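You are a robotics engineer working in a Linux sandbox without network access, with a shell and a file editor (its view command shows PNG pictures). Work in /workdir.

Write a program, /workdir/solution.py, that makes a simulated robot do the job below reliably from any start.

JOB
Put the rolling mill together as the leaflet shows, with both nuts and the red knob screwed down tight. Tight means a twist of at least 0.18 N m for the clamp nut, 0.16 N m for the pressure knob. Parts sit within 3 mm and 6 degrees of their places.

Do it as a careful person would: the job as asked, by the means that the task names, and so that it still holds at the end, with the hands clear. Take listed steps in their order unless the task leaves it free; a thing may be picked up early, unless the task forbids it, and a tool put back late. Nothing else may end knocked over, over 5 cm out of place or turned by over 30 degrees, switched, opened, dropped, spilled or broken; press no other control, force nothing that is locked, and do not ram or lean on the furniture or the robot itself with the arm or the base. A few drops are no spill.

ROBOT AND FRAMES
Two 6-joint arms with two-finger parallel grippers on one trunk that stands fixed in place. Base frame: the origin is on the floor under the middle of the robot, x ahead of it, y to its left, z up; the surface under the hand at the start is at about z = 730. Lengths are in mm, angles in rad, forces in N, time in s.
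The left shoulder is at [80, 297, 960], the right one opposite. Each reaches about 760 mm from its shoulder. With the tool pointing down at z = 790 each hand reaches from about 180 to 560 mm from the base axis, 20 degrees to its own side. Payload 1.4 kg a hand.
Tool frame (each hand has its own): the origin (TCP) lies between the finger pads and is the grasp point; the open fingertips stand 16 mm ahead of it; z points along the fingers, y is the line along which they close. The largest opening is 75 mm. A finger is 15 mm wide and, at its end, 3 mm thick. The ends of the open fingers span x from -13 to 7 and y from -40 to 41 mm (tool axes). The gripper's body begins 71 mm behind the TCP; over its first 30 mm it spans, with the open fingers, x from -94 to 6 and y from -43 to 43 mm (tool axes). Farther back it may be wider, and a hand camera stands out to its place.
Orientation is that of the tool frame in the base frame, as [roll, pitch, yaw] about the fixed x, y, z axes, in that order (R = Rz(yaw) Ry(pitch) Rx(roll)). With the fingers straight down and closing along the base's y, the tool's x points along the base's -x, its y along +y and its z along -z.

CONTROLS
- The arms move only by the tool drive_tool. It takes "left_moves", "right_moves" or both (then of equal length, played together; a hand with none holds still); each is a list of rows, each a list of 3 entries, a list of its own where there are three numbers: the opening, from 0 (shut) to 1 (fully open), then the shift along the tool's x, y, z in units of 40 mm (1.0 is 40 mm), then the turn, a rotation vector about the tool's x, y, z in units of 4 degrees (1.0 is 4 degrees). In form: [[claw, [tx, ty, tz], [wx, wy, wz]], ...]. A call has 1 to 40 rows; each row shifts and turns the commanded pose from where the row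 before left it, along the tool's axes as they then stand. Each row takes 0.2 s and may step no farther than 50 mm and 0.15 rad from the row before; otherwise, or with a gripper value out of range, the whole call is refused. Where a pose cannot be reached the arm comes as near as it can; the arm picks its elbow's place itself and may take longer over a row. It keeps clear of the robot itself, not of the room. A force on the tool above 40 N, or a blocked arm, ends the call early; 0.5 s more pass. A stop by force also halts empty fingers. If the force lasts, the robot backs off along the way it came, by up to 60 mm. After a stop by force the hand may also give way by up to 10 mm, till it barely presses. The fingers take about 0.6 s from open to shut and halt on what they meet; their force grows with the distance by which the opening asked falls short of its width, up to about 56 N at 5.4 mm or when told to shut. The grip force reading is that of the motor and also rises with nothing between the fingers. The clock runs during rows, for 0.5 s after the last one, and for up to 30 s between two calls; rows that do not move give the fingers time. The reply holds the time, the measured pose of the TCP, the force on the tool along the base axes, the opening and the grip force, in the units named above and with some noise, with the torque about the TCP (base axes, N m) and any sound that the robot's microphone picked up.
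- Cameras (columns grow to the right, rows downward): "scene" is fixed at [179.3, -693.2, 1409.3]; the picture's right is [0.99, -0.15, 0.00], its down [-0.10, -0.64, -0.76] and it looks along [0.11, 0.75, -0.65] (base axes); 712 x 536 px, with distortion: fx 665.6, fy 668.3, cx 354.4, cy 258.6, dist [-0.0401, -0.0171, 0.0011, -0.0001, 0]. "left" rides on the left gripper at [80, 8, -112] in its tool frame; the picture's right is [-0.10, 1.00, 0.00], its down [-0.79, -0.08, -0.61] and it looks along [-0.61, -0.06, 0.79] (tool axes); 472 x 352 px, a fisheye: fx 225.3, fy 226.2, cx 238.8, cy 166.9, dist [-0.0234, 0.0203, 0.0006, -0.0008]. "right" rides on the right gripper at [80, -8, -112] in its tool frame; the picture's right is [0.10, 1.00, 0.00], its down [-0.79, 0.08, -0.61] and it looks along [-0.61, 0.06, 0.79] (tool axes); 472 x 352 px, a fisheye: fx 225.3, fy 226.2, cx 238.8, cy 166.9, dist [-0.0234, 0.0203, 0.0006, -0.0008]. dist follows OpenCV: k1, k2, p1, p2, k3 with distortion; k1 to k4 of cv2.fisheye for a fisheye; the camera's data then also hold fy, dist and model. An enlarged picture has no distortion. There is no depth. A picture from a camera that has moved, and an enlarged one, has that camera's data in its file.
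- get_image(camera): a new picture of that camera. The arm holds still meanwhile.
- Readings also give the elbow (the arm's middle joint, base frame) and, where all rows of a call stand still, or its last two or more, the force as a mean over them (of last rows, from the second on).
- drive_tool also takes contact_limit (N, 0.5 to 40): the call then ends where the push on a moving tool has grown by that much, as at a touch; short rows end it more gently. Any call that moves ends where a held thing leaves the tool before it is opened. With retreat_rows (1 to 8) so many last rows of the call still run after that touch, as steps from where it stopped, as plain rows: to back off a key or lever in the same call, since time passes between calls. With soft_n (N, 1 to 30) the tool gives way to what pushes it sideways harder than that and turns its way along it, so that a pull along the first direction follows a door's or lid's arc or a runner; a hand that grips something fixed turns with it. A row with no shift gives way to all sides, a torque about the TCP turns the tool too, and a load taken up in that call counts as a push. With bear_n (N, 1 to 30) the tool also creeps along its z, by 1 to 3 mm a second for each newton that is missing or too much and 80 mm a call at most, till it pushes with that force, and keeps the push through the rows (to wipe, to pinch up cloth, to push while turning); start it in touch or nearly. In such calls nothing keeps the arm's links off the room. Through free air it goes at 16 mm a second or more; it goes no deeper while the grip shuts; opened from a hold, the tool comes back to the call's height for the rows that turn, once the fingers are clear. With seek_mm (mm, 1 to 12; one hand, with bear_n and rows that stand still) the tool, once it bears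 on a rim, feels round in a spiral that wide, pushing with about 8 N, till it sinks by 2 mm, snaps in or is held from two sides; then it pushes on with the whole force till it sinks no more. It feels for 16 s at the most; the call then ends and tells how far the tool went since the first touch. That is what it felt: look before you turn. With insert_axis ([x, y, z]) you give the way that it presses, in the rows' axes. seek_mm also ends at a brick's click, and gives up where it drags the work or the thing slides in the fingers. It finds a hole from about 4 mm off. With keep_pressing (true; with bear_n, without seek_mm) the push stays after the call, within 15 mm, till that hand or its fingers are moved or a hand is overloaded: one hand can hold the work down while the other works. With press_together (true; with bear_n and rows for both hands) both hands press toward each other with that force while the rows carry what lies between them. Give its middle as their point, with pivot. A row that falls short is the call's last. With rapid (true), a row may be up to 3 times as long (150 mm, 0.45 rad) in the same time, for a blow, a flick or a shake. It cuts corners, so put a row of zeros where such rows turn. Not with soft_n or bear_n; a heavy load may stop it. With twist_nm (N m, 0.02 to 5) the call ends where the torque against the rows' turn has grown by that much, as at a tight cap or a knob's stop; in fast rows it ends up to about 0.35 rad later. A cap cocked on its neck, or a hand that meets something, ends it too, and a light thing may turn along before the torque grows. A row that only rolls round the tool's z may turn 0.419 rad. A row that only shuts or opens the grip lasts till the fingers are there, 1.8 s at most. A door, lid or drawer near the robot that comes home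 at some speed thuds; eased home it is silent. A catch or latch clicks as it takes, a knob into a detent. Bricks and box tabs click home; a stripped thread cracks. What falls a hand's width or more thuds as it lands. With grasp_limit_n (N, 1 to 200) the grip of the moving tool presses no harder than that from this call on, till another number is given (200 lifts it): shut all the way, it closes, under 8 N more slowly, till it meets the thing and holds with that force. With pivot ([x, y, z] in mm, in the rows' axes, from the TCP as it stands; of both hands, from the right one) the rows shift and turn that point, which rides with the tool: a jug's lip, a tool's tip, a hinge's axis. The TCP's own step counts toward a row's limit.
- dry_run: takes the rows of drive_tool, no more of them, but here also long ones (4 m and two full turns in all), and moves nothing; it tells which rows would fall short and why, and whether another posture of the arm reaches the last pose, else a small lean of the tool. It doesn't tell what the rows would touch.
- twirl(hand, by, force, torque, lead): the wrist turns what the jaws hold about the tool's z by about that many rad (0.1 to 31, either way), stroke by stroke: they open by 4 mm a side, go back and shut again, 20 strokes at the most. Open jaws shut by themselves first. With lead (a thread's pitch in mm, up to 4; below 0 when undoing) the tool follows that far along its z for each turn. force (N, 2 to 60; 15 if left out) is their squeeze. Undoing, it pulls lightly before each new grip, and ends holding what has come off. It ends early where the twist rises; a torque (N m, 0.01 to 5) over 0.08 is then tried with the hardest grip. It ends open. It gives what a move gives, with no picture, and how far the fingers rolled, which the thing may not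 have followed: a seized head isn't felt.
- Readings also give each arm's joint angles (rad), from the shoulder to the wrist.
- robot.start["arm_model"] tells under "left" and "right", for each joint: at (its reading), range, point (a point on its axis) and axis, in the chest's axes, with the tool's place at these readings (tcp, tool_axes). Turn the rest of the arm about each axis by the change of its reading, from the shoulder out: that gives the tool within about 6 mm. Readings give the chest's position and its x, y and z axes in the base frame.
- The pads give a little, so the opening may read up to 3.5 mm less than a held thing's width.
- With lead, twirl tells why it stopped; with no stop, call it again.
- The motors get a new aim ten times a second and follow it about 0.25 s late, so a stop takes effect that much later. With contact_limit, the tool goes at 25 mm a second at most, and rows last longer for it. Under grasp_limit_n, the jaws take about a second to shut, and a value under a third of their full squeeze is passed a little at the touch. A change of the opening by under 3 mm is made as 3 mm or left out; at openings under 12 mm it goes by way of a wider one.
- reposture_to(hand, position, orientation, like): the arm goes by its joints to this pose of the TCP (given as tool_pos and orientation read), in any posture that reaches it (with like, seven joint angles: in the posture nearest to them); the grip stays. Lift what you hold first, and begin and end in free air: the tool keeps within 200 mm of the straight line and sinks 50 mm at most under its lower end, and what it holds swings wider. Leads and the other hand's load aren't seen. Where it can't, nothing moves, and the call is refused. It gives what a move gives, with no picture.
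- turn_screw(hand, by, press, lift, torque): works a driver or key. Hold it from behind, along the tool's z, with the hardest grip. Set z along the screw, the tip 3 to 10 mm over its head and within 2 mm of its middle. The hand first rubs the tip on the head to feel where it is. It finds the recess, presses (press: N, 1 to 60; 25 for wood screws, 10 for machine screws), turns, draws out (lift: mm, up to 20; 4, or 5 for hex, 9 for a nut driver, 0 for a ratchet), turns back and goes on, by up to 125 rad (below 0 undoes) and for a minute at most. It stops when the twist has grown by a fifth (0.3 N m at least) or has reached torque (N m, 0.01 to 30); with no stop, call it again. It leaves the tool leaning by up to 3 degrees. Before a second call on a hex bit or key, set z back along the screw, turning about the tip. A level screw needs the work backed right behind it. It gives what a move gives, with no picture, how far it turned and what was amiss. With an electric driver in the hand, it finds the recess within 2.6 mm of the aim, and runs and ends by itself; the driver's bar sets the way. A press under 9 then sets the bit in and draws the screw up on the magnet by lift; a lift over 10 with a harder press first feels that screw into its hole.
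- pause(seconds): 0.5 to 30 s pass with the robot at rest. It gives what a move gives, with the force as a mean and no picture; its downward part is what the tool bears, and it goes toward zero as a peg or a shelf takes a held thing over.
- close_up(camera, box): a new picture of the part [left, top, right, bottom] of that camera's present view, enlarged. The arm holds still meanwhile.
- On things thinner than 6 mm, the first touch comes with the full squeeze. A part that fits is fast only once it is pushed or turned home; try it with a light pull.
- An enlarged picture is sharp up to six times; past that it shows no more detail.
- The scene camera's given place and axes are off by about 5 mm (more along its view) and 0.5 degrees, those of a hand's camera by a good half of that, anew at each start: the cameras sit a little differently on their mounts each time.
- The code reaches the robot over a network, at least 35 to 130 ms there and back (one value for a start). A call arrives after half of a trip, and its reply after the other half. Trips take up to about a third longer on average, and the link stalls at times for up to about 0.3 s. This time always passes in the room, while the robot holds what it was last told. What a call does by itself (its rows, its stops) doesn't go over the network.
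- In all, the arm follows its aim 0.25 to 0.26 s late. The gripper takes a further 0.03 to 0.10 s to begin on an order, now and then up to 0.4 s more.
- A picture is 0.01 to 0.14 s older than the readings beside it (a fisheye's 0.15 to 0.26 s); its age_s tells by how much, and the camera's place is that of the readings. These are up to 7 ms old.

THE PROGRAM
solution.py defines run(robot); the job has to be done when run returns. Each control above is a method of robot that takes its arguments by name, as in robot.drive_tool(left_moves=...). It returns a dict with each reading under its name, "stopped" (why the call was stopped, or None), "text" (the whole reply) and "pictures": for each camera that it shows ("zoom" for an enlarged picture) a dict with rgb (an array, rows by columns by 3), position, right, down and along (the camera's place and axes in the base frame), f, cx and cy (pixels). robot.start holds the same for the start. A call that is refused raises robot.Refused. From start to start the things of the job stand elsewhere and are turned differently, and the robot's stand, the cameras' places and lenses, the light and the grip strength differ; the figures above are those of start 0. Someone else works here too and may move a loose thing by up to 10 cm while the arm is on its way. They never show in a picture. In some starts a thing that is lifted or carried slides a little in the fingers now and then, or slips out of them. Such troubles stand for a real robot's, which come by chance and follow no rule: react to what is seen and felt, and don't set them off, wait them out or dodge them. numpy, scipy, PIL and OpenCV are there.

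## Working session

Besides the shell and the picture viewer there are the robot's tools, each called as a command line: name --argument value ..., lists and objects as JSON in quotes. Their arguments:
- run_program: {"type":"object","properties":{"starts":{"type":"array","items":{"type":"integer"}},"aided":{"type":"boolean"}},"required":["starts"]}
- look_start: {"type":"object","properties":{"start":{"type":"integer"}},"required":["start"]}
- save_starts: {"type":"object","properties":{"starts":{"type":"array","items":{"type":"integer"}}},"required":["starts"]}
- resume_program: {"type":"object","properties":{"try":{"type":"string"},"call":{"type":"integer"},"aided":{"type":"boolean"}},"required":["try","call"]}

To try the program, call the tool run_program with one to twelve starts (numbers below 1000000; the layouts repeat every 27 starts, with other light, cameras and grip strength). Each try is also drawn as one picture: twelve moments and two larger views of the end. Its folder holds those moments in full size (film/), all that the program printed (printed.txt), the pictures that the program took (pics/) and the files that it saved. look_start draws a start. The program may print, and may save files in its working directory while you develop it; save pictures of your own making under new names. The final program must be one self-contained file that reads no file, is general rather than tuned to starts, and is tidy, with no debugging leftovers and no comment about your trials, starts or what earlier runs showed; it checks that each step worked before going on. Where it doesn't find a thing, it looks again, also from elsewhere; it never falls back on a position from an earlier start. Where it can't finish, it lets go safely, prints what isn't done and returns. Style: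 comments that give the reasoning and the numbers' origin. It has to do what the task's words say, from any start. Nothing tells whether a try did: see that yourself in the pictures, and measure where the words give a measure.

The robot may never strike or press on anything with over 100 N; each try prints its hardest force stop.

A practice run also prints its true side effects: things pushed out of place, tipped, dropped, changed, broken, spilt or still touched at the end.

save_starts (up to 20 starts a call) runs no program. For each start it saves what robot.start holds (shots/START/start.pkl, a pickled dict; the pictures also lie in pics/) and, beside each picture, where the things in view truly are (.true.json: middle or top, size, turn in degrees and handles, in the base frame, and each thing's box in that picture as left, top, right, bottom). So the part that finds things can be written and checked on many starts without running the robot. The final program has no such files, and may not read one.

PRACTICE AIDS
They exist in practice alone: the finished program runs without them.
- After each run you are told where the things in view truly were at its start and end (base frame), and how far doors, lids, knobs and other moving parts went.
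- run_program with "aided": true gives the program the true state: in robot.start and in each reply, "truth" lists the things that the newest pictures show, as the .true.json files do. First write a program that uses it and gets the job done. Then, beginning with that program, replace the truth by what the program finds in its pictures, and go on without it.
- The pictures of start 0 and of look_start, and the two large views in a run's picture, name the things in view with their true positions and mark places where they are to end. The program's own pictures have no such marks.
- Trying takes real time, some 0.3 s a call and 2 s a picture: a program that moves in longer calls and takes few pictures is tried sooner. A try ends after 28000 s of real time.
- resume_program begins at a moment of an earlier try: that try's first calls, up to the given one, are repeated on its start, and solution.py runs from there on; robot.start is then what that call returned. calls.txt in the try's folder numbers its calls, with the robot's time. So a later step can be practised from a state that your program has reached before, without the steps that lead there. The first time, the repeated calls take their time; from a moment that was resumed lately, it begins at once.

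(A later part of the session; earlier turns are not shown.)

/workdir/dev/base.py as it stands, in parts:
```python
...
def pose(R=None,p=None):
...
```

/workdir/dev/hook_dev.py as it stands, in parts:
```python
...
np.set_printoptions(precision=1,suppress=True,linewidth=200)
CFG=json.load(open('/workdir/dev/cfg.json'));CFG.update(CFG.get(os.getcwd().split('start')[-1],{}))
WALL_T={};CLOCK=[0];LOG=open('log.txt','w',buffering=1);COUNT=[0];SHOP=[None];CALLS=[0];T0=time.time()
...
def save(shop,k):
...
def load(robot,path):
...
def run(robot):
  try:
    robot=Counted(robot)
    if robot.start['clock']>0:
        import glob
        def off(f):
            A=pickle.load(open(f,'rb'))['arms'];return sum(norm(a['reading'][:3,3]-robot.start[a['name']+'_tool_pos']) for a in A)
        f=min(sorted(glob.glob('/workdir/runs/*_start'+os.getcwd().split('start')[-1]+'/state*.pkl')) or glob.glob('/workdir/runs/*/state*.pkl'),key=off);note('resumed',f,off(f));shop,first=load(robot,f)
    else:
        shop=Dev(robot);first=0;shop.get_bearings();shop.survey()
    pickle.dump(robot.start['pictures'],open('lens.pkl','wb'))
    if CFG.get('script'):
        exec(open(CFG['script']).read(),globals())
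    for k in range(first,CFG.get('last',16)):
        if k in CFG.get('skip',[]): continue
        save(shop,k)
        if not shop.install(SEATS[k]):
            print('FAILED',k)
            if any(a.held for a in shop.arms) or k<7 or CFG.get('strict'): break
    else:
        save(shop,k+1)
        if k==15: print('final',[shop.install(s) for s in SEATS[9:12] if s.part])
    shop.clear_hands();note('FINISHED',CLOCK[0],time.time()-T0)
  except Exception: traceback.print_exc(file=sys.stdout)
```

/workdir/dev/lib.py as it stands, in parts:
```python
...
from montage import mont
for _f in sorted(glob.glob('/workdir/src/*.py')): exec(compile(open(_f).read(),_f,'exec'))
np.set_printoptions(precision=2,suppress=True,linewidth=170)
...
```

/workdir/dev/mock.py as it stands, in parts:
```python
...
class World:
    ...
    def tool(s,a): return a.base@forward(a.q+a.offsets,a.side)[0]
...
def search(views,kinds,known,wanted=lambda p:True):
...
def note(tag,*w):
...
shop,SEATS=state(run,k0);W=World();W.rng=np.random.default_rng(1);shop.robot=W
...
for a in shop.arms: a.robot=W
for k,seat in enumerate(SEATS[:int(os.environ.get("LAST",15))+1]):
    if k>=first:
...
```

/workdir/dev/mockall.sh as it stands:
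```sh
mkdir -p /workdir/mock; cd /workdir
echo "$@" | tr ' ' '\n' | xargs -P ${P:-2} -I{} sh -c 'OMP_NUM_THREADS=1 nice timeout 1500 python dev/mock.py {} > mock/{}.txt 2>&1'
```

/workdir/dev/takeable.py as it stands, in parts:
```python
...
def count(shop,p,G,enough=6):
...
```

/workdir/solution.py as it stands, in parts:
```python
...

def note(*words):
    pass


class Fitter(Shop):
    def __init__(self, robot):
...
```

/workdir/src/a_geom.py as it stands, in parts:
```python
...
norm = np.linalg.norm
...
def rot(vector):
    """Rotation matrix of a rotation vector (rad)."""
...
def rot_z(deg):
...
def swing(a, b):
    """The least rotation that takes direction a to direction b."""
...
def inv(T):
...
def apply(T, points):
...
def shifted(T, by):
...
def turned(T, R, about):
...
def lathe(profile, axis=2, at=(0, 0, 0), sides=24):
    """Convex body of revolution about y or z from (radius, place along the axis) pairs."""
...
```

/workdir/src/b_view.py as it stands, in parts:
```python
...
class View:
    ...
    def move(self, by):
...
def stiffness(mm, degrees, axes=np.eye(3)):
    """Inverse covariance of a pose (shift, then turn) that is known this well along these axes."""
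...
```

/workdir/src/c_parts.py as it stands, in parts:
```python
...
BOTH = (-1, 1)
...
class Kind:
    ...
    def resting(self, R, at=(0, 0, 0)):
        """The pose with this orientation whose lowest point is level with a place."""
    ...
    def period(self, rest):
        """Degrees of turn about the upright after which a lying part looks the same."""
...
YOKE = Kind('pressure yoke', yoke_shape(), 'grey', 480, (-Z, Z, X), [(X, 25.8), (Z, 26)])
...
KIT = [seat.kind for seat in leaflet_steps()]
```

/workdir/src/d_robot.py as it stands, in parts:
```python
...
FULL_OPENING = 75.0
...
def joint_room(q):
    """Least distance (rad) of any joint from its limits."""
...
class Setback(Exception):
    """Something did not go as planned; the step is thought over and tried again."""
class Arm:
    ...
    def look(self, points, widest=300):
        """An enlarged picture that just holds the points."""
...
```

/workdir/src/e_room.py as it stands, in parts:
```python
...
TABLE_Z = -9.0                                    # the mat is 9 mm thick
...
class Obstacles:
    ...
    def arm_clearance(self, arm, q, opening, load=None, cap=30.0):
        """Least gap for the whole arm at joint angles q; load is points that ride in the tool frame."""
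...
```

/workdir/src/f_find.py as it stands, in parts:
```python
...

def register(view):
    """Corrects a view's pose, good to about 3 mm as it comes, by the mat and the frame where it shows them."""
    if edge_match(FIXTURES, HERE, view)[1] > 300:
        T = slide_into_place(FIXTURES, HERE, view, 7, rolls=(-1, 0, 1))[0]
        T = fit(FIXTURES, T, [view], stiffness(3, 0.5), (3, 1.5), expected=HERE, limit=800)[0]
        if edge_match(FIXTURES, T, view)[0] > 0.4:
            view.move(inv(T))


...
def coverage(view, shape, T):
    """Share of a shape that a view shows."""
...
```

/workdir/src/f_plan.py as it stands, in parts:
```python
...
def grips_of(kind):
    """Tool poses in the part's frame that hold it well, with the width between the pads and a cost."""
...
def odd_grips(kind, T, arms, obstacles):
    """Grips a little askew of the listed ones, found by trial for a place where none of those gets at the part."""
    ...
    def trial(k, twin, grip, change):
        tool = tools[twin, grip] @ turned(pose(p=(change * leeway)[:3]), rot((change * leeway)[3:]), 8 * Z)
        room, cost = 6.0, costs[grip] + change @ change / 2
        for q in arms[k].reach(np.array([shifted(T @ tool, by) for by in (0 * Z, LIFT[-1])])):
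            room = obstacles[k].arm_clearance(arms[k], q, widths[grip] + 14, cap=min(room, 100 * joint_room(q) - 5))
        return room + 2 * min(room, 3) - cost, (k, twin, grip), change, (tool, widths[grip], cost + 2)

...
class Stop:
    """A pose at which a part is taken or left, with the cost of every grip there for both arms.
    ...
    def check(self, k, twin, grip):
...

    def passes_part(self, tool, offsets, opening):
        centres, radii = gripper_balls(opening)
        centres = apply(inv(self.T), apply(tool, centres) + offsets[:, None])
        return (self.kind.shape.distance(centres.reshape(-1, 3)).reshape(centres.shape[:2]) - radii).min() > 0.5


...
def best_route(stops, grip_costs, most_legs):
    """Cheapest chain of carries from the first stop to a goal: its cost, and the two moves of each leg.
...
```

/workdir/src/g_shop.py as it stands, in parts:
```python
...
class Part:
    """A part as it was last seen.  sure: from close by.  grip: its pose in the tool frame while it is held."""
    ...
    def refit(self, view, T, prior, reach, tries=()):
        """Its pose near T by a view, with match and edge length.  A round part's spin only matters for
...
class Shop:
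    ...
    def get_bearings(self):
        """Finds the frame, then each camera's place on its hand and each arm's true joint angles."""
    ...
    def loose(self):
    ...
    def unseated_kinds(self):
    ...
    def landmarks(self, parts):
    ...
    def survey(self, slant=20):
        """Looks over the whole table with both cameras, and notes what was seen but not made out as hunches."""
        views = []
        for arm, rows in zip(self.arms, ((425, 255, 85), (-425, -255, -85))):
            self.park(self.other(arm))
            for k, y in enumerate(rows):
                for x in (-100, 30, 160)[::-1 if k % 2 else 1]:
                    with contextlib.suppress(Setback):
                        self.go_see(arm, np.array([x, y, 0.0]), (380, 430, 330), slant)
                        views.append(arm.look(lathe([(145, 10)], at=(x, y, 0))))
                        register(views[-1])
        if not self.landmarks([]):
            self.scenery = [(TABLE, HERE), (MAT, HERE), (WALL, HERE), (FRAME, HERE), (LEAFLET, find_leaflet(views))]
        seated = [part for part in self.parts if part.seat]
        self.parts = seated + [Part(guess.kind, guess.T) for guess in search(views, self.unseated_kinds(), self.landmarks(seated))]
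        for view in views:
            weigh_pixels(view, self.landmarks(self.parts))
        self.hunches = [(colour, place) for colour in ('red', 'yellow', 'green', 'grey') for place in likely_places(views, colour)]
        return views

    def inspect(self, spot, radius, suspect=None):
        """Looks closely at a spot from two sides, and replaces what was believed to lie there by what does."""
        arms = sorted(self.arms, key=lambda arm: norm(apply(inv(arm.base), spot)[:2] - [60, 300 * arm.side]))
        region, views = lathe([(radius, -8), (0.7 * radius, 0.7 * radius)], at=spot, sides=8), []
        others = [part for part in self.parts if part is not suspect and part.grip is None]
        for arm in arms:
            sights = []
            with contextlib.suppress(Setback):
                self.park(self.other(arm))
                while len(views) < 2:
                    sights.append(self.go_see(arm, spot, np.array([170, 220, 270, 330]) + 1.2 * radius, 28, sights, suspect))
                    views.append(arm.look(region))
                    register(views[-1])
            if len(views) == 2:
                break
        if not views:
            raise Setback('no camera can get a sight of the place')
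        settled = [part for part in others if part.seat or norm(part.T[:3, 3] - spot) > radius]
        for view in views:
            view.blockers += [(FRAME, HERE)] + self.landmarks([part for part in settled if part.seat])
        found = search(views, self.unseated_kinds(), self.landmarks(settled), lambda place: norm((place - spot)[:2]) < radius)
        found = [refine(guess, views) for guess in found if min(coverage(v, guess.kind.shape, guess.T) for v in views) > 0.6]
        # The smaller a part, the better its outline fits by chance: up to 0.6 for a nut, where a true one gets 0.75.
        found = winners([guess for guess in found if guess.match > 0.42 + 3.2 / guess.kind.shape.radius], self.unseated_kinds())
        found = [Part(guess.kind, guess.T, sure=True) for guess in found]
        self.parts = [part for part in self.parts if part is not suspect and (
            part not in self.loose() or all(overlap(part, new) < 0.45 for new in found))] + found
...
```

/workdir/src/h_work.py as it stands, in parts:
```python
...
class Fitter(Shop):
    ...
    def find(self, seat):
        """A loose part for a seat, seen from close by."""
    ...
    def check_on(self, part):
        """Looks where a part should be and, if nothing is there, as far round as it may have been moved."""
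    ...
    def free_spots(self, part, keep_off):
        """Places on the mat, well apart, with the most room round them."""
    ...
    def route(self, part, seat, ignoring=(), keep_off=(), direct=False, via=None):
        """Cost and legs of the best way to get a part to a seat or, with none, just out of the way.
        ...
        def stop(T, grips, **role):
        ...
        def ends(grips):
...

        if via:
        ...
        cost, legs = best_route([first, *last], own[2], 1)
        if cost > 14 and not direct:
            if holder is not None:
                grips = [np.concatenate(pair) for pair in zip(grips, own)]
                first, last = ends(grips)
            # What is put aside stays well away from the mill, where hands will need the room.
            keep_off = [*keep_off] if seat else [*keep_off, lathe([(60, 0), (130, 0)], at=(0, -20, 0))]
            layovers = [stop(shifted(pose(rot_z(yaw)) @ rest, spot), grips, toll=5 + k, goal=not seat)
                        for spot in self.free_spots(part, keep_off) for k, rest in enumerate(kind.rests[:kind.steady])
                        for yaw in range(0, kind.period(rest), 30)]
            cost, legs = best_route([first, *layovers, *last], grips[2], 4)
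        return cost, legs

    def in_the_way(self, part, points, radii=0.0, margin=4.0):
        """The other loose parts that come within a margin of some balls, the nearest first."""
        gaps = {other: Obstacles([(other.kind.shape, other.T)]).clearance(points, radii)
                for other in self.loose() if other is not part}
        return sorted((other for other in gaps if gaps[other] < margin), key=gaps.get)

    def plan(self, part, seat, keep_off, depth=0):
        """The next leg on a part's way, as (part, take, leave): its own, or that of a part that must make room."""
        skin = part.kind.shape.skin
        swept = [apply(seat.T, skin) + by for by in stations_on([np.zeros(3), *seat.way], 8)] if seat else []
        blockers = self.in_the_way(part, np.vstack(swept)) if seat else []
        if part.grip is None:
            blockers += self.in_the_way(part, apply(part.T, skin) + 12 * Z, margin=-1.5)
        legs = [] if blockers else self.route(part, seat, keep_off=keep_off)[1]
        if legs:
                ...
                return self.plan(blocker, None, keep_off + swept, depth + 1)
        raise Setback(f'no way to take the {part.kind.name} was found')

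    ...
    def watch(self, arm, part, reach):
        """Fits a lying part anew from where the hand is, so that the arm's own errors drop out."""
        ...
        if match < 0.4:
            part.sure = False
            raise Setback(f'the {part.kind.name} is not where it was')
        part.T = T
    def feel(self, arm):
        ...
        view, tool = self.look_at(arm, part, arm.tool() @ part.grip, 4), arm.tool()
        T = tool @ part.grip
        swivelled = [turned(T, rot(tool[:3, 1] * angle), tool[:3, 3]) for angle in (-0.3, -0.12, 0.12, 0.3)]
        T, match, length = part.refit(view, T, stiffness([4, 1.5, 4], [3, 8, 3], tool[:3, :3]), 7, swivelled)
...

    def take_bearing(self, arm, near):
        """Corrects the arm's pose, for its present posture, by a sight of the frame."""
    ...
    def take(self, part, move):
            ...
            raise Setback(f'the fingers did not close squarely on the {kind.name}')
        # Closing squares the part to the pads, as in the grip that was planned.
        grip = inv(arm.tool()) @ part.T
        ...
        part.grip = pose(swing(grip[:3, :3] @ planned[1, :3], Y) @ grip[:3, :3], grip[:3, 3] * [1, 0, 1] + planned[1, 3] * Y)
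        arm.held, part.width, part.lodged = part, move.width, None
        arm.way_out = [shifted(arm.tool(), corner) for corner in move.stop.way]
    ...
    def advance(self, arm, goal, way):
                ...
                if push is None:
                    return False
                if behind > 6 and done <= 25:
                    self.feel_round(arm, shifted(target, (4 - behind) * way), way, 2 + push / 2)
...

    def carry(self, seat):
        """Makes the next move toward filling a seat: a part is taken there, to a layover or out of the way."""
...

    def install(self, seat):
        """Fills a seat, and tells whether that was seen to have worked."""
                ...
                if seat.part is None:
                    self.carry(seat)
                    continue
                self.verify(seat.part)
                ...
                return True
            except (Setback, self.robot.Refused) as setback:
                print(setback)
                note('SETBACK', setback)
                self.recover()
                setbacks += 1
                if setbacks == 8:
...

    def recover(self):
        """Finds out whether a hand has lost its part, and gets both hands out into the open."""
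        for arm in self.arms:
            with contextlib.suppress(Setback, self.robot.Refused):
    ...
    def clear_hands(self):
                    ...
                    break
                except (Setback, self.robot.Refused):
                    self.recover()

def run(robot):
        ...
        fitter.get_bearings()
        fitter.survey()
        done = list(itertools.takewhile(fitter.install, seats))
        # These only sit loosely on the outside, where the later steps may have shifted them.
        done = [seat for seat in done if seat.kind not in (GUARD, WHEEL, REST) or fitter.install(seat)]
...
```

```bash
cd /workdir && python - <<'EOF'
p='/workdir/src/f_plan.py';s=open(p).read()
s=s.replace("room = obstacles[k].arm_clearance(arms[k], q, widths[grip] + 14, cap=min(room, 100 * joint_room(q) - 5))",
"room = min(room, 100 * joint_room(q) - 5)\n            room = obstacles[k].arm_clearance(arms[k], q, min(widths[grip] + 14, FULL_OPENING), cap=room)")
s=s.replace('''    def passes_part(''','''    def cramped(self):
        """Whether there are fewer than four grips to choose from."""
        keys = np.argwhere(np.isfinite(self.cost))
        for key in map(tuple, keys[np.argsort(self.cost[tuple(keys.T)])][:1000]):
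            if key not in self.moves:
                self.check(*key)
            if self.moves[key] and sum(map(bool, self.moves.values())) >= 4:
                return False
        return True

    def passes_part(''')
open(p,'w').write(s)

p='/workdir/src/h_work.py';s=open(p).read()
old=s[s.index("        if cost > 14 and not direct:"):s.index("    def in_the_way(")]
new='''        if cost > 14 and not direct:
            rests, slides = list(zip(kind.rests[:kind.steady], itertools.count(5))), (0,)
            if holder is not None:
                # However it has come to hang in the hand, there has to be some way to get rid of it.
                rests, slides = rests + [(kind.resting((self.arms[holder].tool() @ part.grip)[:3, :3]), 20)], (0, 4, 8)
            if holder is not None or first.cramped():
                more = odd_grips(kind, part.T, self.arms, obstacles) if holder is None else own
                grips = [np.concatenate(pair) for pair in zip(grips, more)] or grips
                first, last = ends(grips)
            # What is put aside stays well away from the mill, where hands will need the room.
            keep_off = [*keep_off] if seat else [*keep_off, lathe([(60, 0), (130, 0)], at=(0, -20, 0))]
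            layovers = [stop(shifted(pose(rot_z(yaw)) @ rest, spot), grips, slides=slides, toll=toll, goal=not seat)
                        for spot in self.free_spots(part, keep_off) for rest, toll in rests
                        for yaw in range(0, kind.period(rest), 30)]
            cost, legs = best_route([first, *layovers, *last], grips[2], 4)
        return cost, legs

'''
s=s.replace(old,new)
s=s.replace('''        """The next leg on a part's way, as (part, take, leave): its own, or that of a part that must make room."""
        skin = part.kind.shape.skin
''','''        """The next leg on a part's way, as (part, take, leave): its own, or that of a part that must make room.

        There are no moves for a part that first needs a closer look."""
        if not part.sure and part.grip is None:
            return part, None, None
        skin = part.kind.shape.skin
''')
s=s.replace('''        raise Setback(f'no way to take the {part.kind.name} was found')''','''        part.sure = False
        raise Setback(f'no way to take the {part.kind.name} was found')''')
old=s[s.index("        T = tool @ part.grip\n        swivelled"):s.index("    def take_bearing(")]
new='''        expected = tool @ part.grip
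        swivels = np.outer([-0.3, -0.12, 0.12, 0.3], Y)
        for turns, degrees in ((swivels, [3, 8, 3]), (itertools.product((-0.22, 0, 0.22), (-0.7, -0.35, 0, 0.35, 0.7), (-0.25, 0, 0.25)), [8, 20, 8])):
            tries = [turned(expected, rot(tool[:3, :3] @ turn), apply(tool, 8 * Z)) for turn in turns]
            T, match, length = part.refit(view, expected, stiffness([4, 1.5, 4], degrees, tool[:3, :3]), 7, tries)
            if length < 40 or coverage(view, part.kind.shape, T) < 0.25:
                return
            if match > 0.55:
                break
        if match < 0.35:
            raise Setback(f'the {part.kind.name} cannot be made out in the hand')
        part.grip = inv(tool) @ T

'''
s=s.replace(old,new)
old=s[s.index("        # Closing squares the part to the pads"):s.index("        arm.held, part.width, part.lodged")]
new='''        # Closing squares the part to the pads, and centres it between them.
        grip = inv(arm.tool()) @ part.T
        span = next(direction for direction, width in kind.spans if width == move.width)
        lines = np.vstack([s * grip[:3, :3] @ kind.twins[:, :3, :3] @ span for s in BOTH])
        part.grip = turned(grip, swing(lines[lines[:, 1].argmax()], Y), 8 * Z)
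        part.grip[1, 3] = 0
'''
s=s.replace(old,new)
old=s[s.index("    def carry(self, seat):"):s.index("    def install(")]
new='''    def carry(self, part, seat):
        """Makes the next move on a part's way: it, or one that is in its way, is looked at or carried somewhere.

        Tells whether this part itself was set down."""
        moved, take, leave = self.plan(part, seat, [])
        if not leave:
            self.check_on(moved)
            return False
        note('route', moved.kind.name, [(take, leave)])
        if take:
            self.take(moved, take)
            legs = self.route(moved, None, via=leave.stop)[1]
            if not legs:
                return False
            leave = legs[0][1]
        self.leave(leave)
        if not moved.seat:
            self.watch(leave.arm, moved, 8)
            moved.sure = True
        return moved is part

    def held(self):
        return next((arm.held for arm in self.arms if arm.held), None)

    def hemmed_in(self, part, seats):
        """Whether a part will be hard to get at when its turn comes, with the mill built up that far."""
        before = seats[:max(k for k, seat in enumerate(seats) if seat.kind is part.kind)]
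        obstacles = [self.obstacles(arm, self.loose(), True, [(s.kind.shape, s.T) for s in before]) for arm in self.arms]
        return Stop(part.kind, part.T, self.arms, obstacles, grips_of(part.kind), []).cramped()

    def make_room(self, seats):
        """Moves aside what lies behind or beside the frame, while the hands can still get at it."""
        for _ in range(8):
            try:
                late = [part for part in self.loose() if norm(part.T[:3, 3]) < 230 and KIT.index(part.kind) > KIT.index(YOKE)]
                part = self.held() or next((part for part in late if self.hemmed_in(part, seats)), None)
                if part is None:
                    return
                self.carry(part, None)
            except (Setback, self.robot.Refused) as setback:
                self.recover(setback)

'''
s=s.replace(old,new.replace('''

        Tells whether this part itself was set down."""''','"""').replace("return False\n","return\n").replace("        return moved is part\n",""))
s=s.replace('''                    self.carry(seat)
''','''                    part = self.held() or self.find(seat)
                    self.carry(part, seat if part.kind is seat.kind else None)
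''')
s=s.replace('''                print(setback)
                note('SETBACK', setback)
                self.recover()
''','''                self.recover(setback)
''')
s=s.replace('''    def recover(self):
        """Finds out whether a hand has lost its part, and gets both hands out into the open."""
''','''    def recover(self, setback):
        """Finds out whether a hand has lost its part, and gets both hands out into the open."""
        print(setback)
        note('SETBACK', setback)
''')
s=s.replace('''                except (Setback, self.robot.Refused):
                    self.recover()''','''                except (Setback, self.robot.Refused) as setback:
                    self.recover(setback)''')
s=s.replace('''        fitter.survey()
''','''        fitter.survey()
        fitter.make_room(seats)
''')
open(p,'w').write(s)

p='/workdir/src/g_shop.py';s=open(p).read()
s=s.replace("found = [Part(guess.kind, guess.T, sure=True) for guess in found]","found = [Part(guess.kind, grounded(guess.kind.shape, guess.T), sure=True) for guess in found]")
s=s.replace("[Part(guess.kind, guess.T) for guess in search(views, self.unseated_kinds(), self.landmarks(seated))]","[Part(guess.kind, grounded(guess.kind.shape, guess.T))\n                               for guess in search(views, self.unseated_kinds(), self.landmarks(seated))]")
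open(p,'w').write(s)
p='/workdir/src/f_find.py';s=open(p).read()
s=s.replace('''def register(view):''','''def grounded(shape, T):
    """A pose that was seen to float or sink by a few mm, put on the mat or the table."""
    lowest = apply(T, shape.hull)[:, 2].min()
    return shifted(T, ((0 if lowest > TABLE_Z / 2 else TABLE_Z) - lowest) * Z) if lowest < 4 else T


def register(view):''')
open(p,'w').write(s)
p='/workdir/dev/hook_dev.py';s=open(p).read()
s=s.replace("shop.get_bearings();shop.survey()","shop.get_bearings();shop.survey();save(shop,-1);shop.make_room(SEATS)")
open(p,'w').write(s)
p='/workdir/dev/mock.py';s=open(p).read()
s=s.replace("for k,seat in enumerate(SEATS[:int","if first==0 or os.environ.get('ROOM'): shop.make_room(SEATS);print('room',W.clock)\nfor k,seat in enumerate(SEATS[:int")
open(p,'w').write(s)
EOF
export OMP_NUM_THREADS=1; time (LAST=1 python dev/mock.py 12 > /tmp/a 2>&1 & LAST=1 python dev/mock.py 7 > /tmp/b 2>&1; wait); cat /tmp/a /tmp/b | cut -c1-200 | uniq -c
```

```text
      1    clamp nut l tilt28 z[ 0.4 -0.3 -0.9] x[-0.8  0.4 -0.5] w24+14 s0 @[174. -18.  11.] > l tilt28 z[ 0.4  0.3 -0.9] x[-0.6 -0.6 -0.5] w24+22 s0 @[ 29. 171.  20.]
      1 room 59.200000000000266
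      1    short bearing block l tilt30 z[ 0.5  0.  -0.9] x[-0.9  0.  -0.5] w24+22 s0 @[ 31. 283.  21.] > l tilt30 z[ 0.5  0.  -0.9] x[-0.9  0.  -0.5] w24+16 s12 @[ -4. -44.  61.]
      1 0 short bearing block ok cpu 3 sim 47
      1    short bearing block l tilt45 z[ 0.5 -0.5 -0.7] x[-0.5  0.5 -0.7] w24+14 s0 @[123. 184.  19.] > l tilt45 z[ 0.7  0.  -0.7] x[-0.7  0.  -0.7] w24+16 s18 @[-16.  44.  59.]
      1 1 short bearing block ok cpu 1 sim 55
      1 total sim 167.79999999999907 calls 87
      1 room 0
      1    short bearing block l tilt45 z[ 0.1  0.7 -0.7] x[-0.1 -0.7 -0.7] w24+22 s0 @[-50. 260.  19.] > l tilt45 z[ 0.7  0.  -0.7] x[-0.7  0.  -0.7] w24+16 s0 @[-16. -44.  59.]
      1 0 short bearing block ok cpu 2 sim 54
      1 /workdir/src/a_geom.py:22: RuntimeWarning: invalid value encountered in divide
      1   return np.asarray(v, float) / norm(v)
      1    short bearing block r tilt47 z[ 0.5  0.5 -0.7] x[-0.8  0.1 -0.6] w24+14 s0 @[160. -40.  16.] > r tilt41 z[ 0.   0.7 -0.8] x[-0.1 -0.7 -0.7] w24+22 s0 @[-123.  -13.   20.]
      1    short bearing block l tilt0 z[-0. -0. -1.] x[-0.  1. -0.] w24+22 s0 @[-120.    2.   22.] > l tilt0 z[ 0.  0. -1.] x[-1.  0. -0.] w24+16 s6 @[-2. 44. 64.]
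      1 1 short bearing block ok cpu 12 sim 120
      1 total sim 180.19999999999848 calls 87
real	0m32.083s
user	0m47.970s
sys	0m0.385s
```

```bash
cd /workdir && sed -n 1,100p src/a_geom.py; LAST=1 OMP_NUM_THREADS=1 python -W error dev/mock.py 7 2>&1 | tail -12 | cut -c1-200
```

```text
import collections
import contextlib
import functools
import itertools
import math

import cv2
import numpy as np
from scipy.optimize import least_squares
from scipy.spatial import ConvexHull, cKDTree
from scipy.spatial.distance import cdist

# ----------------------------------------------------------------------------------------------
# Rigid motions.  A pose is a 4x4 matrix in mm; rot_x, rot_y and rot_z take degrees.
# ----------------------------------------------------------------------------------------------

X, Y, Z = np.eye(3)
norm = np.linalg.norm


def unit(v):
    return np.asarray(v, float) / norm(v)


def rot(vector):
    """Rotation matrix of a rotation vector (rad)."""
    return cv2.Rodrigues(np.asarray(vector, float))[0]


def rotvec(R):
    """Rotation vector of a rotation matrix; exact also for very small turns."""
    w = np.array([R[2, 1] - R[1, 2], R[0, 2] - R[2, 0], R[1, 0] - R[0, 1]]) / 2
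    s, c = norm(w), (R[0, 0] + R[1, 1] + R[2, 2] - 1) / 2
    if c < -0.99:
        return cv2.Rodrigues(np.ascontiguousarray(R[:3, :3]))[0].ravel()
    return w * (math.atan2(s, c) / s) if s > 1e-12 else w


def rot_x(deg):
    return rot(X * math.radians(deg))


def rot_y(deg):
    return rot(Y * math.radians(deg))


def rot_z(deg):
    return rot(Z * math.radians(deg))


def swing(a, b):
    """The least rotation that takes direction a to direction b."""
    a, b = unit(a), unit(b)
    w = np.cross(a, b)
    if norm(w) < 1e-9:
        return np.eye(3) if a @ b > 0 else rot(math.pi * unit(np.cross(a, [0.36, 0.48, 0.8])))
    return rot(unit(w) * math.atan2(norm(w), a @ b))


def pose(R=None, p=None):
    T = np.eye(4)
    if R is not None:
        T[:3, :3] = R
    if p is not None:
        T[:3, 3] = p
    return T


def inv(T):
    return pose(T[:3, :3].T, -T[:3, :3].T @ T[:3, 3])


def apply(T, points):
    return np.asarray(points) @ T[:3, :3].T + T[:3, 3]


def shifted(T, by):
    return pose(T[:3, :3], T[:3, 3] + by)


def turned(T, R, about):
    return pose(R @ T[:3, :3], about + R @ (T[:3, 3] - about))


def gap(A, B):
    """Distance (mm) and angle (degrees) between two poses."""
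    return norm(A[:3, 3] - B[:3, 3]), math.degrees(norm(rotvec(A[:3, :3].T @ B[:3, :3])))


def between(A, B, s):
    return pose(A[:3, :3] @ rot(s * rotvec(A[:3, :3].T @ B[:3, :3])), A[:3, 3] + s * (B[:3, 3] - A[:3, 3]))


# ----------------------------------------------------------------------------------------------
# Shapes: unions of convex pieces, with the edges that a camera can see on them.
# ----------------------------------------------------------------------------------------------

def box(x0, x1, y0, y1, z0, z1):
    return np.array(list(itertools.product((x0, x1), (y0, y1), (z0, z1))), float)

    room = self.obstacles[k].arm_clearance(arm, q, opening, cap=room) if joint_room(q) > 0.05 else -1
           ~~~~~~~~~~~~~~~~~~~~~~~~~~~~~~~^^^^^^^^^^^^^^^^^^^^^^^^^^^
  File "/workdir/src/e_room.py", line 66, in arm_clearance
    return self.clearance(*arm.link_balls(q), cap)
                           ~~~~~~~~~~~~~~^^^
  File "/workdir/src/d_robot.py", line 142, in link_balls
    wrist + np.outer([0, 45], unit(back))])
                              ~~~~^^^^^^
  File "/workdir/src/a_geom.py", line 22, in unit
    return np.asarray(v, float) / norm(v)
           ~~~~~~~~~~~~~~~~~~~~~^~~~~~~~~
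RuntimeWarning: invalid value encountered in divide
```

```bash
cd /workdir && sed -i 's|return np.asarray(v, float) / norm(v)|return np.asarray(v, float) / max(norm(v), 1e-12)|' src/a_geom.py && cat dev/build.py && python - <<'EOF'
p='/workdir/dev/hook_dev.py';s=open(p).read()
s=s.replace("CFG=json.load(open('/workdir/dev/cfg.json'))","CFG=__CFG__")
open(p,'w').write(s)
EOF
cat > dev/build.py <<'EOF'
import sys,glob,re
text=''.join(open(f).read() for f in sorted(glob.glob('/workdir/src/*.py')))
if len(sys.argv)>1: text+='\n\n'+open(f'/workdir/dev/{sys.argv[1]}.py').read().replace('__CFG__',open('/workdir/dev/cfg.json').read().strip())
else:
    text=text.replace('def note(*words):\n    pass\n\n\n','')
    text=re.sub(r"^ *note\('.*\n",'',text,flags=re.M)
open('/workdir/solution.py','w').write(text);compile(text,'solution.py','exec');print(text.count('\n'),'lines')
EOF
echo '{"truth":0}' > dev/cfg.json; python dev/build.py hook_dev; Q=1 OMP_NUM_THREADS=1 python dev/mock.py 4 13 2>&1 | uniq -c | cut -c1-200
```

```text
import glob,sys
s=''.join(open(f).read() for f in sorted(glob.glob('/workdir/src/*.py')))
for extra in sys.argv[1:]: s+='\n\n'+open(f'/workdir/dev/{extra}.py').read()
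compile(s,'solution.py','exec');open('/workdir/solution.py','w').write(s)
2421 lines
      1    arc left 232 0.0
      1 13 clamp nut ok cpu 13 sim 217
      1    arc left 232 0.0
      1 14 clamp nut ok cpu 5 sim 230
      1    arc left 240 0.0
      1 15 pressure knob ok cpu 9 sim 219
      3 True
      1 total sim 693.4000000000203 calls 292
```

```bash
cd /workdir && rm -f mock/*.txt; rm -rf runs/01[6-9]*/v runs/02[1-3]*/v; (P=1 nohup sh dev/mockall.sh $(seq 0 26) > /dev/null 2>&1 &) ; df -h /workdir | tail -1
```

```text
/dev/vda        252G  3.1G   79G   4% /
```

run_program --starts '[5,12,7,14]' --aided true

```text
start 5: the program ran to its end; ended at 3448 s after 1473 calls; force stops 0; side effects: none; picture: runs/025_start5/film.png
truly, at the start (base frame, mm): short bearing block middle [461.0, 321.0, 745.0], turned 151.0 degrees; short bearing block middle [554.0, 397.0, 739.0], turned 110.0 degrees; tall bearing block middle [365.0, -22.0, 756.0], turned 93.0 degrees; tall bearing block middle [495.0, 91.0, 756.0], turned 76.0 degrees; plain roller middle [369.0, 272.0, 756.0], turned 116.0 degrees; dimpled roller middle [461.0, 196.0, 756.0], turned -90.0 degrees; pressure yoke middle [392.0, -291.0, 752.0], turned -90.0 degrees; bridge plate middle [466.0, -263.0, 752.0], turned -90.0 degrees; steel gear middle [574.0, -382.0, 747.0], turned 80.0 degrees; steel gear middle [646.0, -348.0, 756.0], turned -77.0 degrees; gear guard middle [410.0, -167.0, 789.0], turned 91.0 degrees; hand wheel middle [537.0, 202.0, 749.0], turned -5.0 degrees; feed rest middle [500.0, -162.0, 770.0], turned 38.0 degrees; clamp nut middle [381.0, -66.0, 746.0], turned -44.0 degrees; clamp nut middle [646.0, 4.0, 746.0], turned -176.0 degrees; pressure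 knob middle [593.0, -132.0, 752.0], turned -148.0 degrees
truly, at the end (base frame, mm): short bearing block middle [503.0, -61.0, 788.0], turned 90.0 degrees; short bearing block middle [504.0, 28.0, 788.0], turned 90.0 degrees; tall bearing block middle [503.0, -60.0, 815.0], turned 90.0 degrees; tall bearing block middle [504.0, 28.0, 815.0], turned 90.0 degrees; plain roller middle [503.0, -16.0, 791.0], turned 89.0 degrees; dimpled roller middle [503.0, -28.0, 825.0], turned -90.0 degrees; pressure yoke middle [503.0, -16.0, 845.0], turned -90.0 degrees; bridge plate middle [503.0, -16.0, 866.0], turned -90.0 degrees; steel gear middle [503.0, -82.0, 825.0], turned 90.0 degrees; steel gear middle [503.0, -81.0, 790.0], turned -91.0 degrees; gear guard middle [503.0, -88.0, 801.0], turned -91.0 degrees; hand wheel middle [504.0, 53.0, 791.0], turned -91.0 degrees; feed rest middle [454.0, -16.0, 782.0], turned 90.0 degrees; clamp nut middle [482.0, 28.0, 878.0], turned -173.0 degrees; clamp nut middle [524.0, -60.0, 878.0], turned -42.0 degrees; pressure knob middle [503.0, -16.0, 888.0], turned -72.0 degrees
the short bearing block is not where it was
no way to take the dimpled roller was found
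the steel gear does not sit in its place
the hand did not get round the pressure knob
the hand did not get round the pressure knob
the hand did not get round the pressure knob
the hand did not get round the pressure knob
the hand did not get round the pressure knob
the hand did not get round the pressure knob
the hand did not get round the pressure knob
the hand did not get round the pressure knob
FAILED 15
final [True, True, True]

start 12: the program ran to its end; ended at 874 s after 352 calls; force stops 0; side effects: mill short1 is still touched; picture: runs/025_start12/film.png
truly, at the start (base frame, mm): short bearing block middle [486.0, 417.0, 748.0], turned -90.0 degrees; short bearing block middle [585.0, 307.0, 748.0], turned 45.0 degrees; tall bearing block middle [577.0, 234.0, 756.0], turned 90.0 degrees; tall bearing block middle [569.0, 374.0, 756.0], turned -78.0 degrees; plain roller middle [343.0, 357.0, 756.0], turned -90.0 degrees; dimpled roller middle [530.0, 521.0, 747.0], turned 166.0 degrees; pressure yoke middle [343.0, 6.0, 752.0], turned 176.0 degrees; bridge plate middle [416.0, -113.0, 752.0], turned -90.0 degrees; steel gear middle [545.0, 145.0, 756.0], turned -59.0 degrees; steel gear middle [461.0, -18.0, 756.0], turned -149.0 degrees; gear guard middle [564.0, 36.0, 789.0], turned -170.0 degrees; hand wheel middle [288.0, 177.0, 747.0], turned 0.0 degrees; feed rest middle [308.0, 99.0, 770.0], turned 164.0 degrees; clamp nut middle [313.0, -66.0, 746.0], turned -162.0 degrees; clamp nut middle [624.0, 115.0, 737.0], turned 152.0 degrees; pressure knob middle [557.0, -197.0, 752.0], turned 127.0 degrees
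truly, at the end (base frame, mm): short bearing block middle [487.0, 417.0, 748.0], turned -90.0 degrees; short bearing block middle [345.0, 191.0, 816.0], turned -9.0 degrees; tall bearing block middle [578.0, 234.0, 756.0], turned 90.0 degrees; tall bearing block middle [570.0, 374.0, 756.0], turned -78.0 degrees; plain roller middle [352.0, 364.0, 760.0], turned -61.0 degrees; dimpled roller middle [530.0, 521.0, 747.0], turned 166.0 degrees; pressure yoke middle [344.0, 6.0, 752.0], turned 176.0 degrees; bridge plate middle [417.0, -113.0, 752.0], turned -90.0 degrees; steel gear middle [546.0, 145.0, 756.0], turned -59.0 degrees; steel gear middle [462.0, -18.0, 756.0], turned -149.0 degrees; gear guard middle [565.0, 36.0, 789.0], turned -170.0 degrees; hand wheel middle [288.0, 177.0, 746.0], turned 0.0 degrees; feed rest middle [309.0, 99.0, 770.0], turned 164.0 degrees; clamp nut middle [314.0, -66.0, 746.0], turned -162.0 degrees; clamp nut middle [624.0, 115.0, 737.0], turned 152.0 degrees; pressure knob middle [558.0, -197.0, 752.0], turned 127.0 degrees
py:2828: RuntimeWarning: overflow encountered in multiply
  s = (x.conj() * x).real
solution.py:334: RuntimeWarning: overflow encountered in matmul
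  return np.r_[T[:3, 3] - reference[:3, 3], rotvec(T[:3, :3] @ reference[:3, :3].T)]
solution.py:32: RuntimeWarning: invalid value encountered in scalar subtract
  w = np.array([R[2, 1] - R[1, 2], R[0, 2] - R[2, 0], R[1, 0] - R[0, 1]]) / 2
the short bearing block does not go in
solution.py:2338: RuntimeWarning: invalid value encountered in arccos
  def tell(m): return 'hand' if m is None else '%s tilt%.0f x%s w%.0f+%.0f s%d @%s'%(m.arm.name[0],np.degrees(np.arccos(-m.tool[2,2])),np.round(m.tool[:3,0],1),m.width,m.opening-m.width,m.slide,m.tool[:3,3].round())
Traceback (most recent call last):
  File "solution.py", line 2414, in run
    if not shop.install(SEATS[k]):
           ~~~~~~~~~~~~^^^^^^^^^^
  File "solution.py", line 2276, in install
    self.carry(part, seat if part.kind is seat.kind else None)
    ~~~~~~~~~~^^^^^^^^^^^^^^^^^^^^^^^^^^^^^^^^^^^^^^^^^^^^^^^^
  File "solution.py", line 2243, in carry
    self.leave(leave)
    ~~~~~~~~~~^^^^^^^
  File "solution.py", line 2112, in leave
    self.line_up(arm, shifted(hover, aside), way, stop.seat)
    ~~~~~~~~~~~~^^^^^^^^^^^^^^^^^^^^^^^^^^^^^^^^^^^^^^^^^^^^
  File "solution.py", line 2061, in line_up
    miss = offset(self.locate(arm, seat), goal)
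                  ~~~~~~~~~~~^^^^^^^^^^^
  File "solution.py", line 2052, in locate
    self.feel(arm)
    ~~~~~~~~~^^^^^
  File "solution.py", line 1982, in feel
    T, match, length = part.refit(view, expected, stiffness([4, 1.5, 4], degrees, tool[:3, :3]), 7, tries)
                       ~~~~~~~~~~^^^^^^^^^^^^^^^^^^^^^^^^^^^^^^^^^^^^^^^^^^^^^^^^^^^^^^^^^^^^^^^^^^^^^^^^^
  File "solution.py", line 1600, in refit
    found, match, length = follow_up(view, self.kind.shape, T @ self.spin, prior, reach, [U @ self.spin for U in tries])
                           ~~~~~~~~~^^^^^^^^^^^^^^^^^^^^^^^^^^^^^^^^^^^^^^^^^^^^^^^^^^^^^^^^^^^^^^^^^^^^^^^^^^^^^^^^^^^^
  File "solution.py", line 1265, in follow_up
    starts = [T, *tries] + [U for start in (T, *tries) for U in slide_into_place(shape, start, view, reach, count=2)]
                                                                ~~~~~~~~~~~~~~~~^^^^^^^^^^^^^^^^^^^^^^^^^^^^^^^^^^^^
  File "solution.py", line 397, in slide_into_place
    cell = max(2, round(reach * scale / 25))
                  ~~~~~^^^^^^^^^^^^^^^^^^^^
ValueError: cannot convert float NaN to integer

start 7: the program ran to its end; ended at 234 s after 108 calls; force stops 0; side effects: none; picture: runs/025_start7/film.png
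truly, at the start (base frame, mm): short bearing block middle [402.0, 409.0, 748.0], turned -5.0 degrees; short bearing block middle [623.0, 100.0, 744.0], turned -73.0 degrees; tall bearing block middle [489.0, 299.0, 756.0], turned -143.0 degrees; tall bearing block middle [500.0, 406.0, 756.0], turned 78.0 degrees; plain roller middle [338.0, 445.0, 756.0], turned 95.0 degrees; dimpled roller middle [492.0, 554.0, 747.0], turned 74.0 degrees; pressure yoke middle [513.0, -292.0, 743.0], turned -48.0 degrees; bridge plate middle [416.0, -113.0, 752.0], turned -90.0 degrees; steel gear middle [558.0, -3.0, 756.0], turned 115.0 degrees; steel gear middle [441.0, -7.0, 756.0], turned 107.0 degrees; gear guard middle [650.0, -215.0, 780.0], turned 167.0 degrees; hand wheel middle [432.0, 313.0, 749.0], turned -30.0 degrees; feed rest middle [623.0, 312.0, 761.0], turned -140.0 degrees; clamp nut middle [540.0, 196.0, 746.0], turned -46.0 degrees; clamp nut middle [514.0, -63.0, 746.0], turned 50.0 degrees; pressure knob middle [653.0, 44.0, 743.0], turned -57.0 degrees
truly, at the end (base frame, mm): short bearing block middle [402.0, 409.0, 748.0], turned -5.0 degrees; short bearing block middle [623.0, 100.0, 744.0], turned -73.0 degrees; tall bearing block middle [489.0, 299.0, 756.0], turned -143.0 degrees; tall bearing block middle [500.0, 406.0, 756.0], turned 78.0 degrees; plain roller middle [338.0, 445.0, 756.0], turned 95.0 degrees; dimpled roller middle [492.0, 554.0, 747.0], turned 74.0 degrees; pressure yoke middle [513.0, -292.0, 743.0], turned -48.0 degrees; bridge plate middle [416.0, -113.0, 752.0], turned -90.0 degrees; steel gear middle [558.0, -3.0, 756.0], turned 115.0 degrees; steel gear middle [441.0, -7.0, 756.0], turned 107.0 degrees; gear guard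 middle [650.0, -215.0, 780.0], turned 167.0 degrees; hand wheel middle [432.0, 313.0, 749.0], turned -30.0 degrees; feed rest middle [623.0, 312.0, 761.0], turned -140.0 degrees; clamp nut middle [540.0, 196.0, 746.0], turned -46.0 degrees; clamp nut middle [514.0, -63.0, 746.0], turned 50.0 degrees; pressure knob middle [653.0, 44.0, 743.0], turned -57.0 degrees
no camera can get a sight of the place
no camera can get a sight of the place
no camera can get a sight of the place
no camera can get a sight of the place
no camera can get a sight of the place
no camera can get a sight of the place
no camera can get a sight of the place
no camera can get a sight of the place
FAILED 0
no free way was found
no free way was found
no free way was found

start 14: the program ran to its end; ended at 704 s after 259 calls; force stops 0; side effects: mill short1 is still touched; picture: runs/025_start14/film.png
truly, at the start (base frame, mm): short bearing block middle [510.0, 300.0, 748.0], turned -18.0 degrees; short bearing block middle [604.0, 258.0, 748.0], turned 110.0 degrees; tall bearing block middle [589.0, 74.0, 756.0], turned -171.0 degrees; tall bearing block middle [451.0, 97.0, 756.0], turned 83.0 degrees; plain roller middle [393.0, 207.0, 756.0], turned -90.0 degrees; dimpled roller middle [548.0, 177.0, 756.0], turned 149.0 degrees; pressure yoke middle [389.0, -263.0, 752.0], turned -90.0 degrees; bridge plate middle [466.0, -263.0, 752.0], turned -90.0 degrees; steel gear middle [397.0, -21.0, 756.0], turned -120.0 degrees; steel gear middle [330.0, -236.0, 747.0], turned 66.0 degrees; gear guard middle [735.0, -379.0, 749.0], turned -8.0 degrees; hand wheel middle [615.0, -86.0, 749.0], turned -12.0 degrees; feed rest middle [476.0, -160.0, 770.0], turned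 -129.0 degrees; clamp nut middle [664.0, -196.0, 741.0], turned 131.0 degrees; clamp nut middle [373.0, -176.0, 746.0], turned 65.0 degrees; pressure knob middle [662.0, -244.0, 748.0], turned -12.0 degrees
truly, at the end (base frame, mm): short bearing block middle [510.0, 300.0, 748.0], turned -18.0 degrees; short bearing block middle [476.0, -68.0, 879.0], turned 94.0 degrees; tall bearing block middle [589.0, 74.0, 756.0], turned -171.0 degrees; tall bearing block middle [451.0, 97.0, 756.0], turned 83.0 degrees; plain roller middle [393.0, 207.0, 756.0], turned -90.0 degrees; dimpled roller middle [549.0, 177.0, 756.0], turned 149.0 degrees; pressure yoke middle [389.0, -263.0, 752.0], turned -90.0 degrees; bridge plate middle [466.0, -263.0, 752.0], turned -90.0 degrees; steel gear middle [397.0, -21.0, 756.0], turned -120.0 degrees; steel gear middle [330.0, -236.0, 747.0], turned 66.0 degrees; gear guard middle [735.0, -379.0, 749.0], turned -8.0 degrees; hand wheel middle [615.0, -86.0, 749.0], turned -8.0 degrees; feed rest middle [476.0, -160.0, 770.0], turned -129.0 degrees; clamp nut middle [664.0, -196.0, 741.0], turned 133.0 degrees; clamp nut middle [373.0, -176.0, 746.0], turned 65.0 degrees; pressure knob middle [662.0, -244.0, 748.0], turned -12.0 degrees
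  s = (x.conj() * x).real
solution.py:334: RuntimeWarning: overflow encountered in matmul
  return np.r_[T[:3, 3] - reference[:3, 3], rotvec(T[:3, :3] @ reference[:3, :3].T)]
solution.py:32: RuntimeWarning: invalid value encountered in scalar subtract
  w = np.array([R[2, 1] - R[1, 2], R[0, 2] - R[2, 0], R[1, 0] - R[0, 1]]) / 2
solution.py:33: RuntimeWarning: invalid value encountered in scalar add
  s, c = norm(w), (R[0, 0] + R[1, 1] + R[2, 2] - 1) / 2
solution.py:368: RuntimeWarning: invalid value encountered in matmul
  information, pull = prior.copy(), -prior @ offset(T, expected)
Traceback (most recent call last):
  File "solution.py", line 2414, in run
    if not shop.install(SEATS[k]):
           ~~~~~~~~~~~~^^^^^^^^^^
  File "solution.py", line 2276, in install
    self.carry(part, seat if part.kind is seat.kind else None)
    ~~~~~~~~~~^^^^^^^^^^^^^^^^^^^^^^^^^^^^^^^^^^^^^^^^^^^^^^^^
  File "solution.py", line 2243, in carry
    self.leave(leave)
    ~~~~~~~~~~^^^^^^^
  File "solution.py", line 2112, in leave
    self.line_up(arm, shifted(hover, aside), way, stop.seat)
    ~~~~~~~~~~~~^^^^^^^^^^^^^^^^^^^^^^^^^^^^^^^^^^^^^^^^^^^^
  File "solution.py", line 2061, in line_up
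    miss = offset(self.locate(arm, seat), goal)
                  ~~~~~~~~~~~^^^^^^^^^^^
  File "solution.py", line 2052, in locate
    self.feel(arm)
    ~~~~~~~~~^^^^^
  File "solution.py", line 1982, in feel
    T, match, length = part.refit(view, expected, stiffness([4, 1.5, 4], degrees, tool[:3, :3]), 7, tries)
                       ~~~~~~~~~~^^^^^^^^^^^^^^^^^^^^^^^^^^^^^^^^^^^^^^^^^^^^^^^^^^^^^^^^^^^^^^^^^^^^^^^^^
  File "solution.py", line 1600, in refit
    found, match, length = follow_up(view, self.kind.shape, T @ self.spin, prior, reach, [U @ self.spin for U in tries])
                           ~~~~~~~~~^^^^^^^^^^^^^^^^^^^^^^^^^^^^^^^^^^^^^^^^^^^^^^^^^^^^^^^^^^^^^^^^^^^^^^^^^^^^^^^^^^^^
  File "solution.py", line 1265, in follow_up
    starts = [T, *tries] + [U for start in (T, *tries) for U in slide_into_place(shape, start, view, reach, count=2)]
                                                                ~~~~~~~~~~~~~~~~^^^^^^^^^^^^^^^^^^^^^^^^^^^^^^^^^^^^
  File "solution.py", line 397, in slide_into_place
    cell = max(2, round(reach * scale / 25))
                  ~~~~~^^^^^^^^^^^^^^^^^^^^
ValueError: cannot convert float NaN to integer
```

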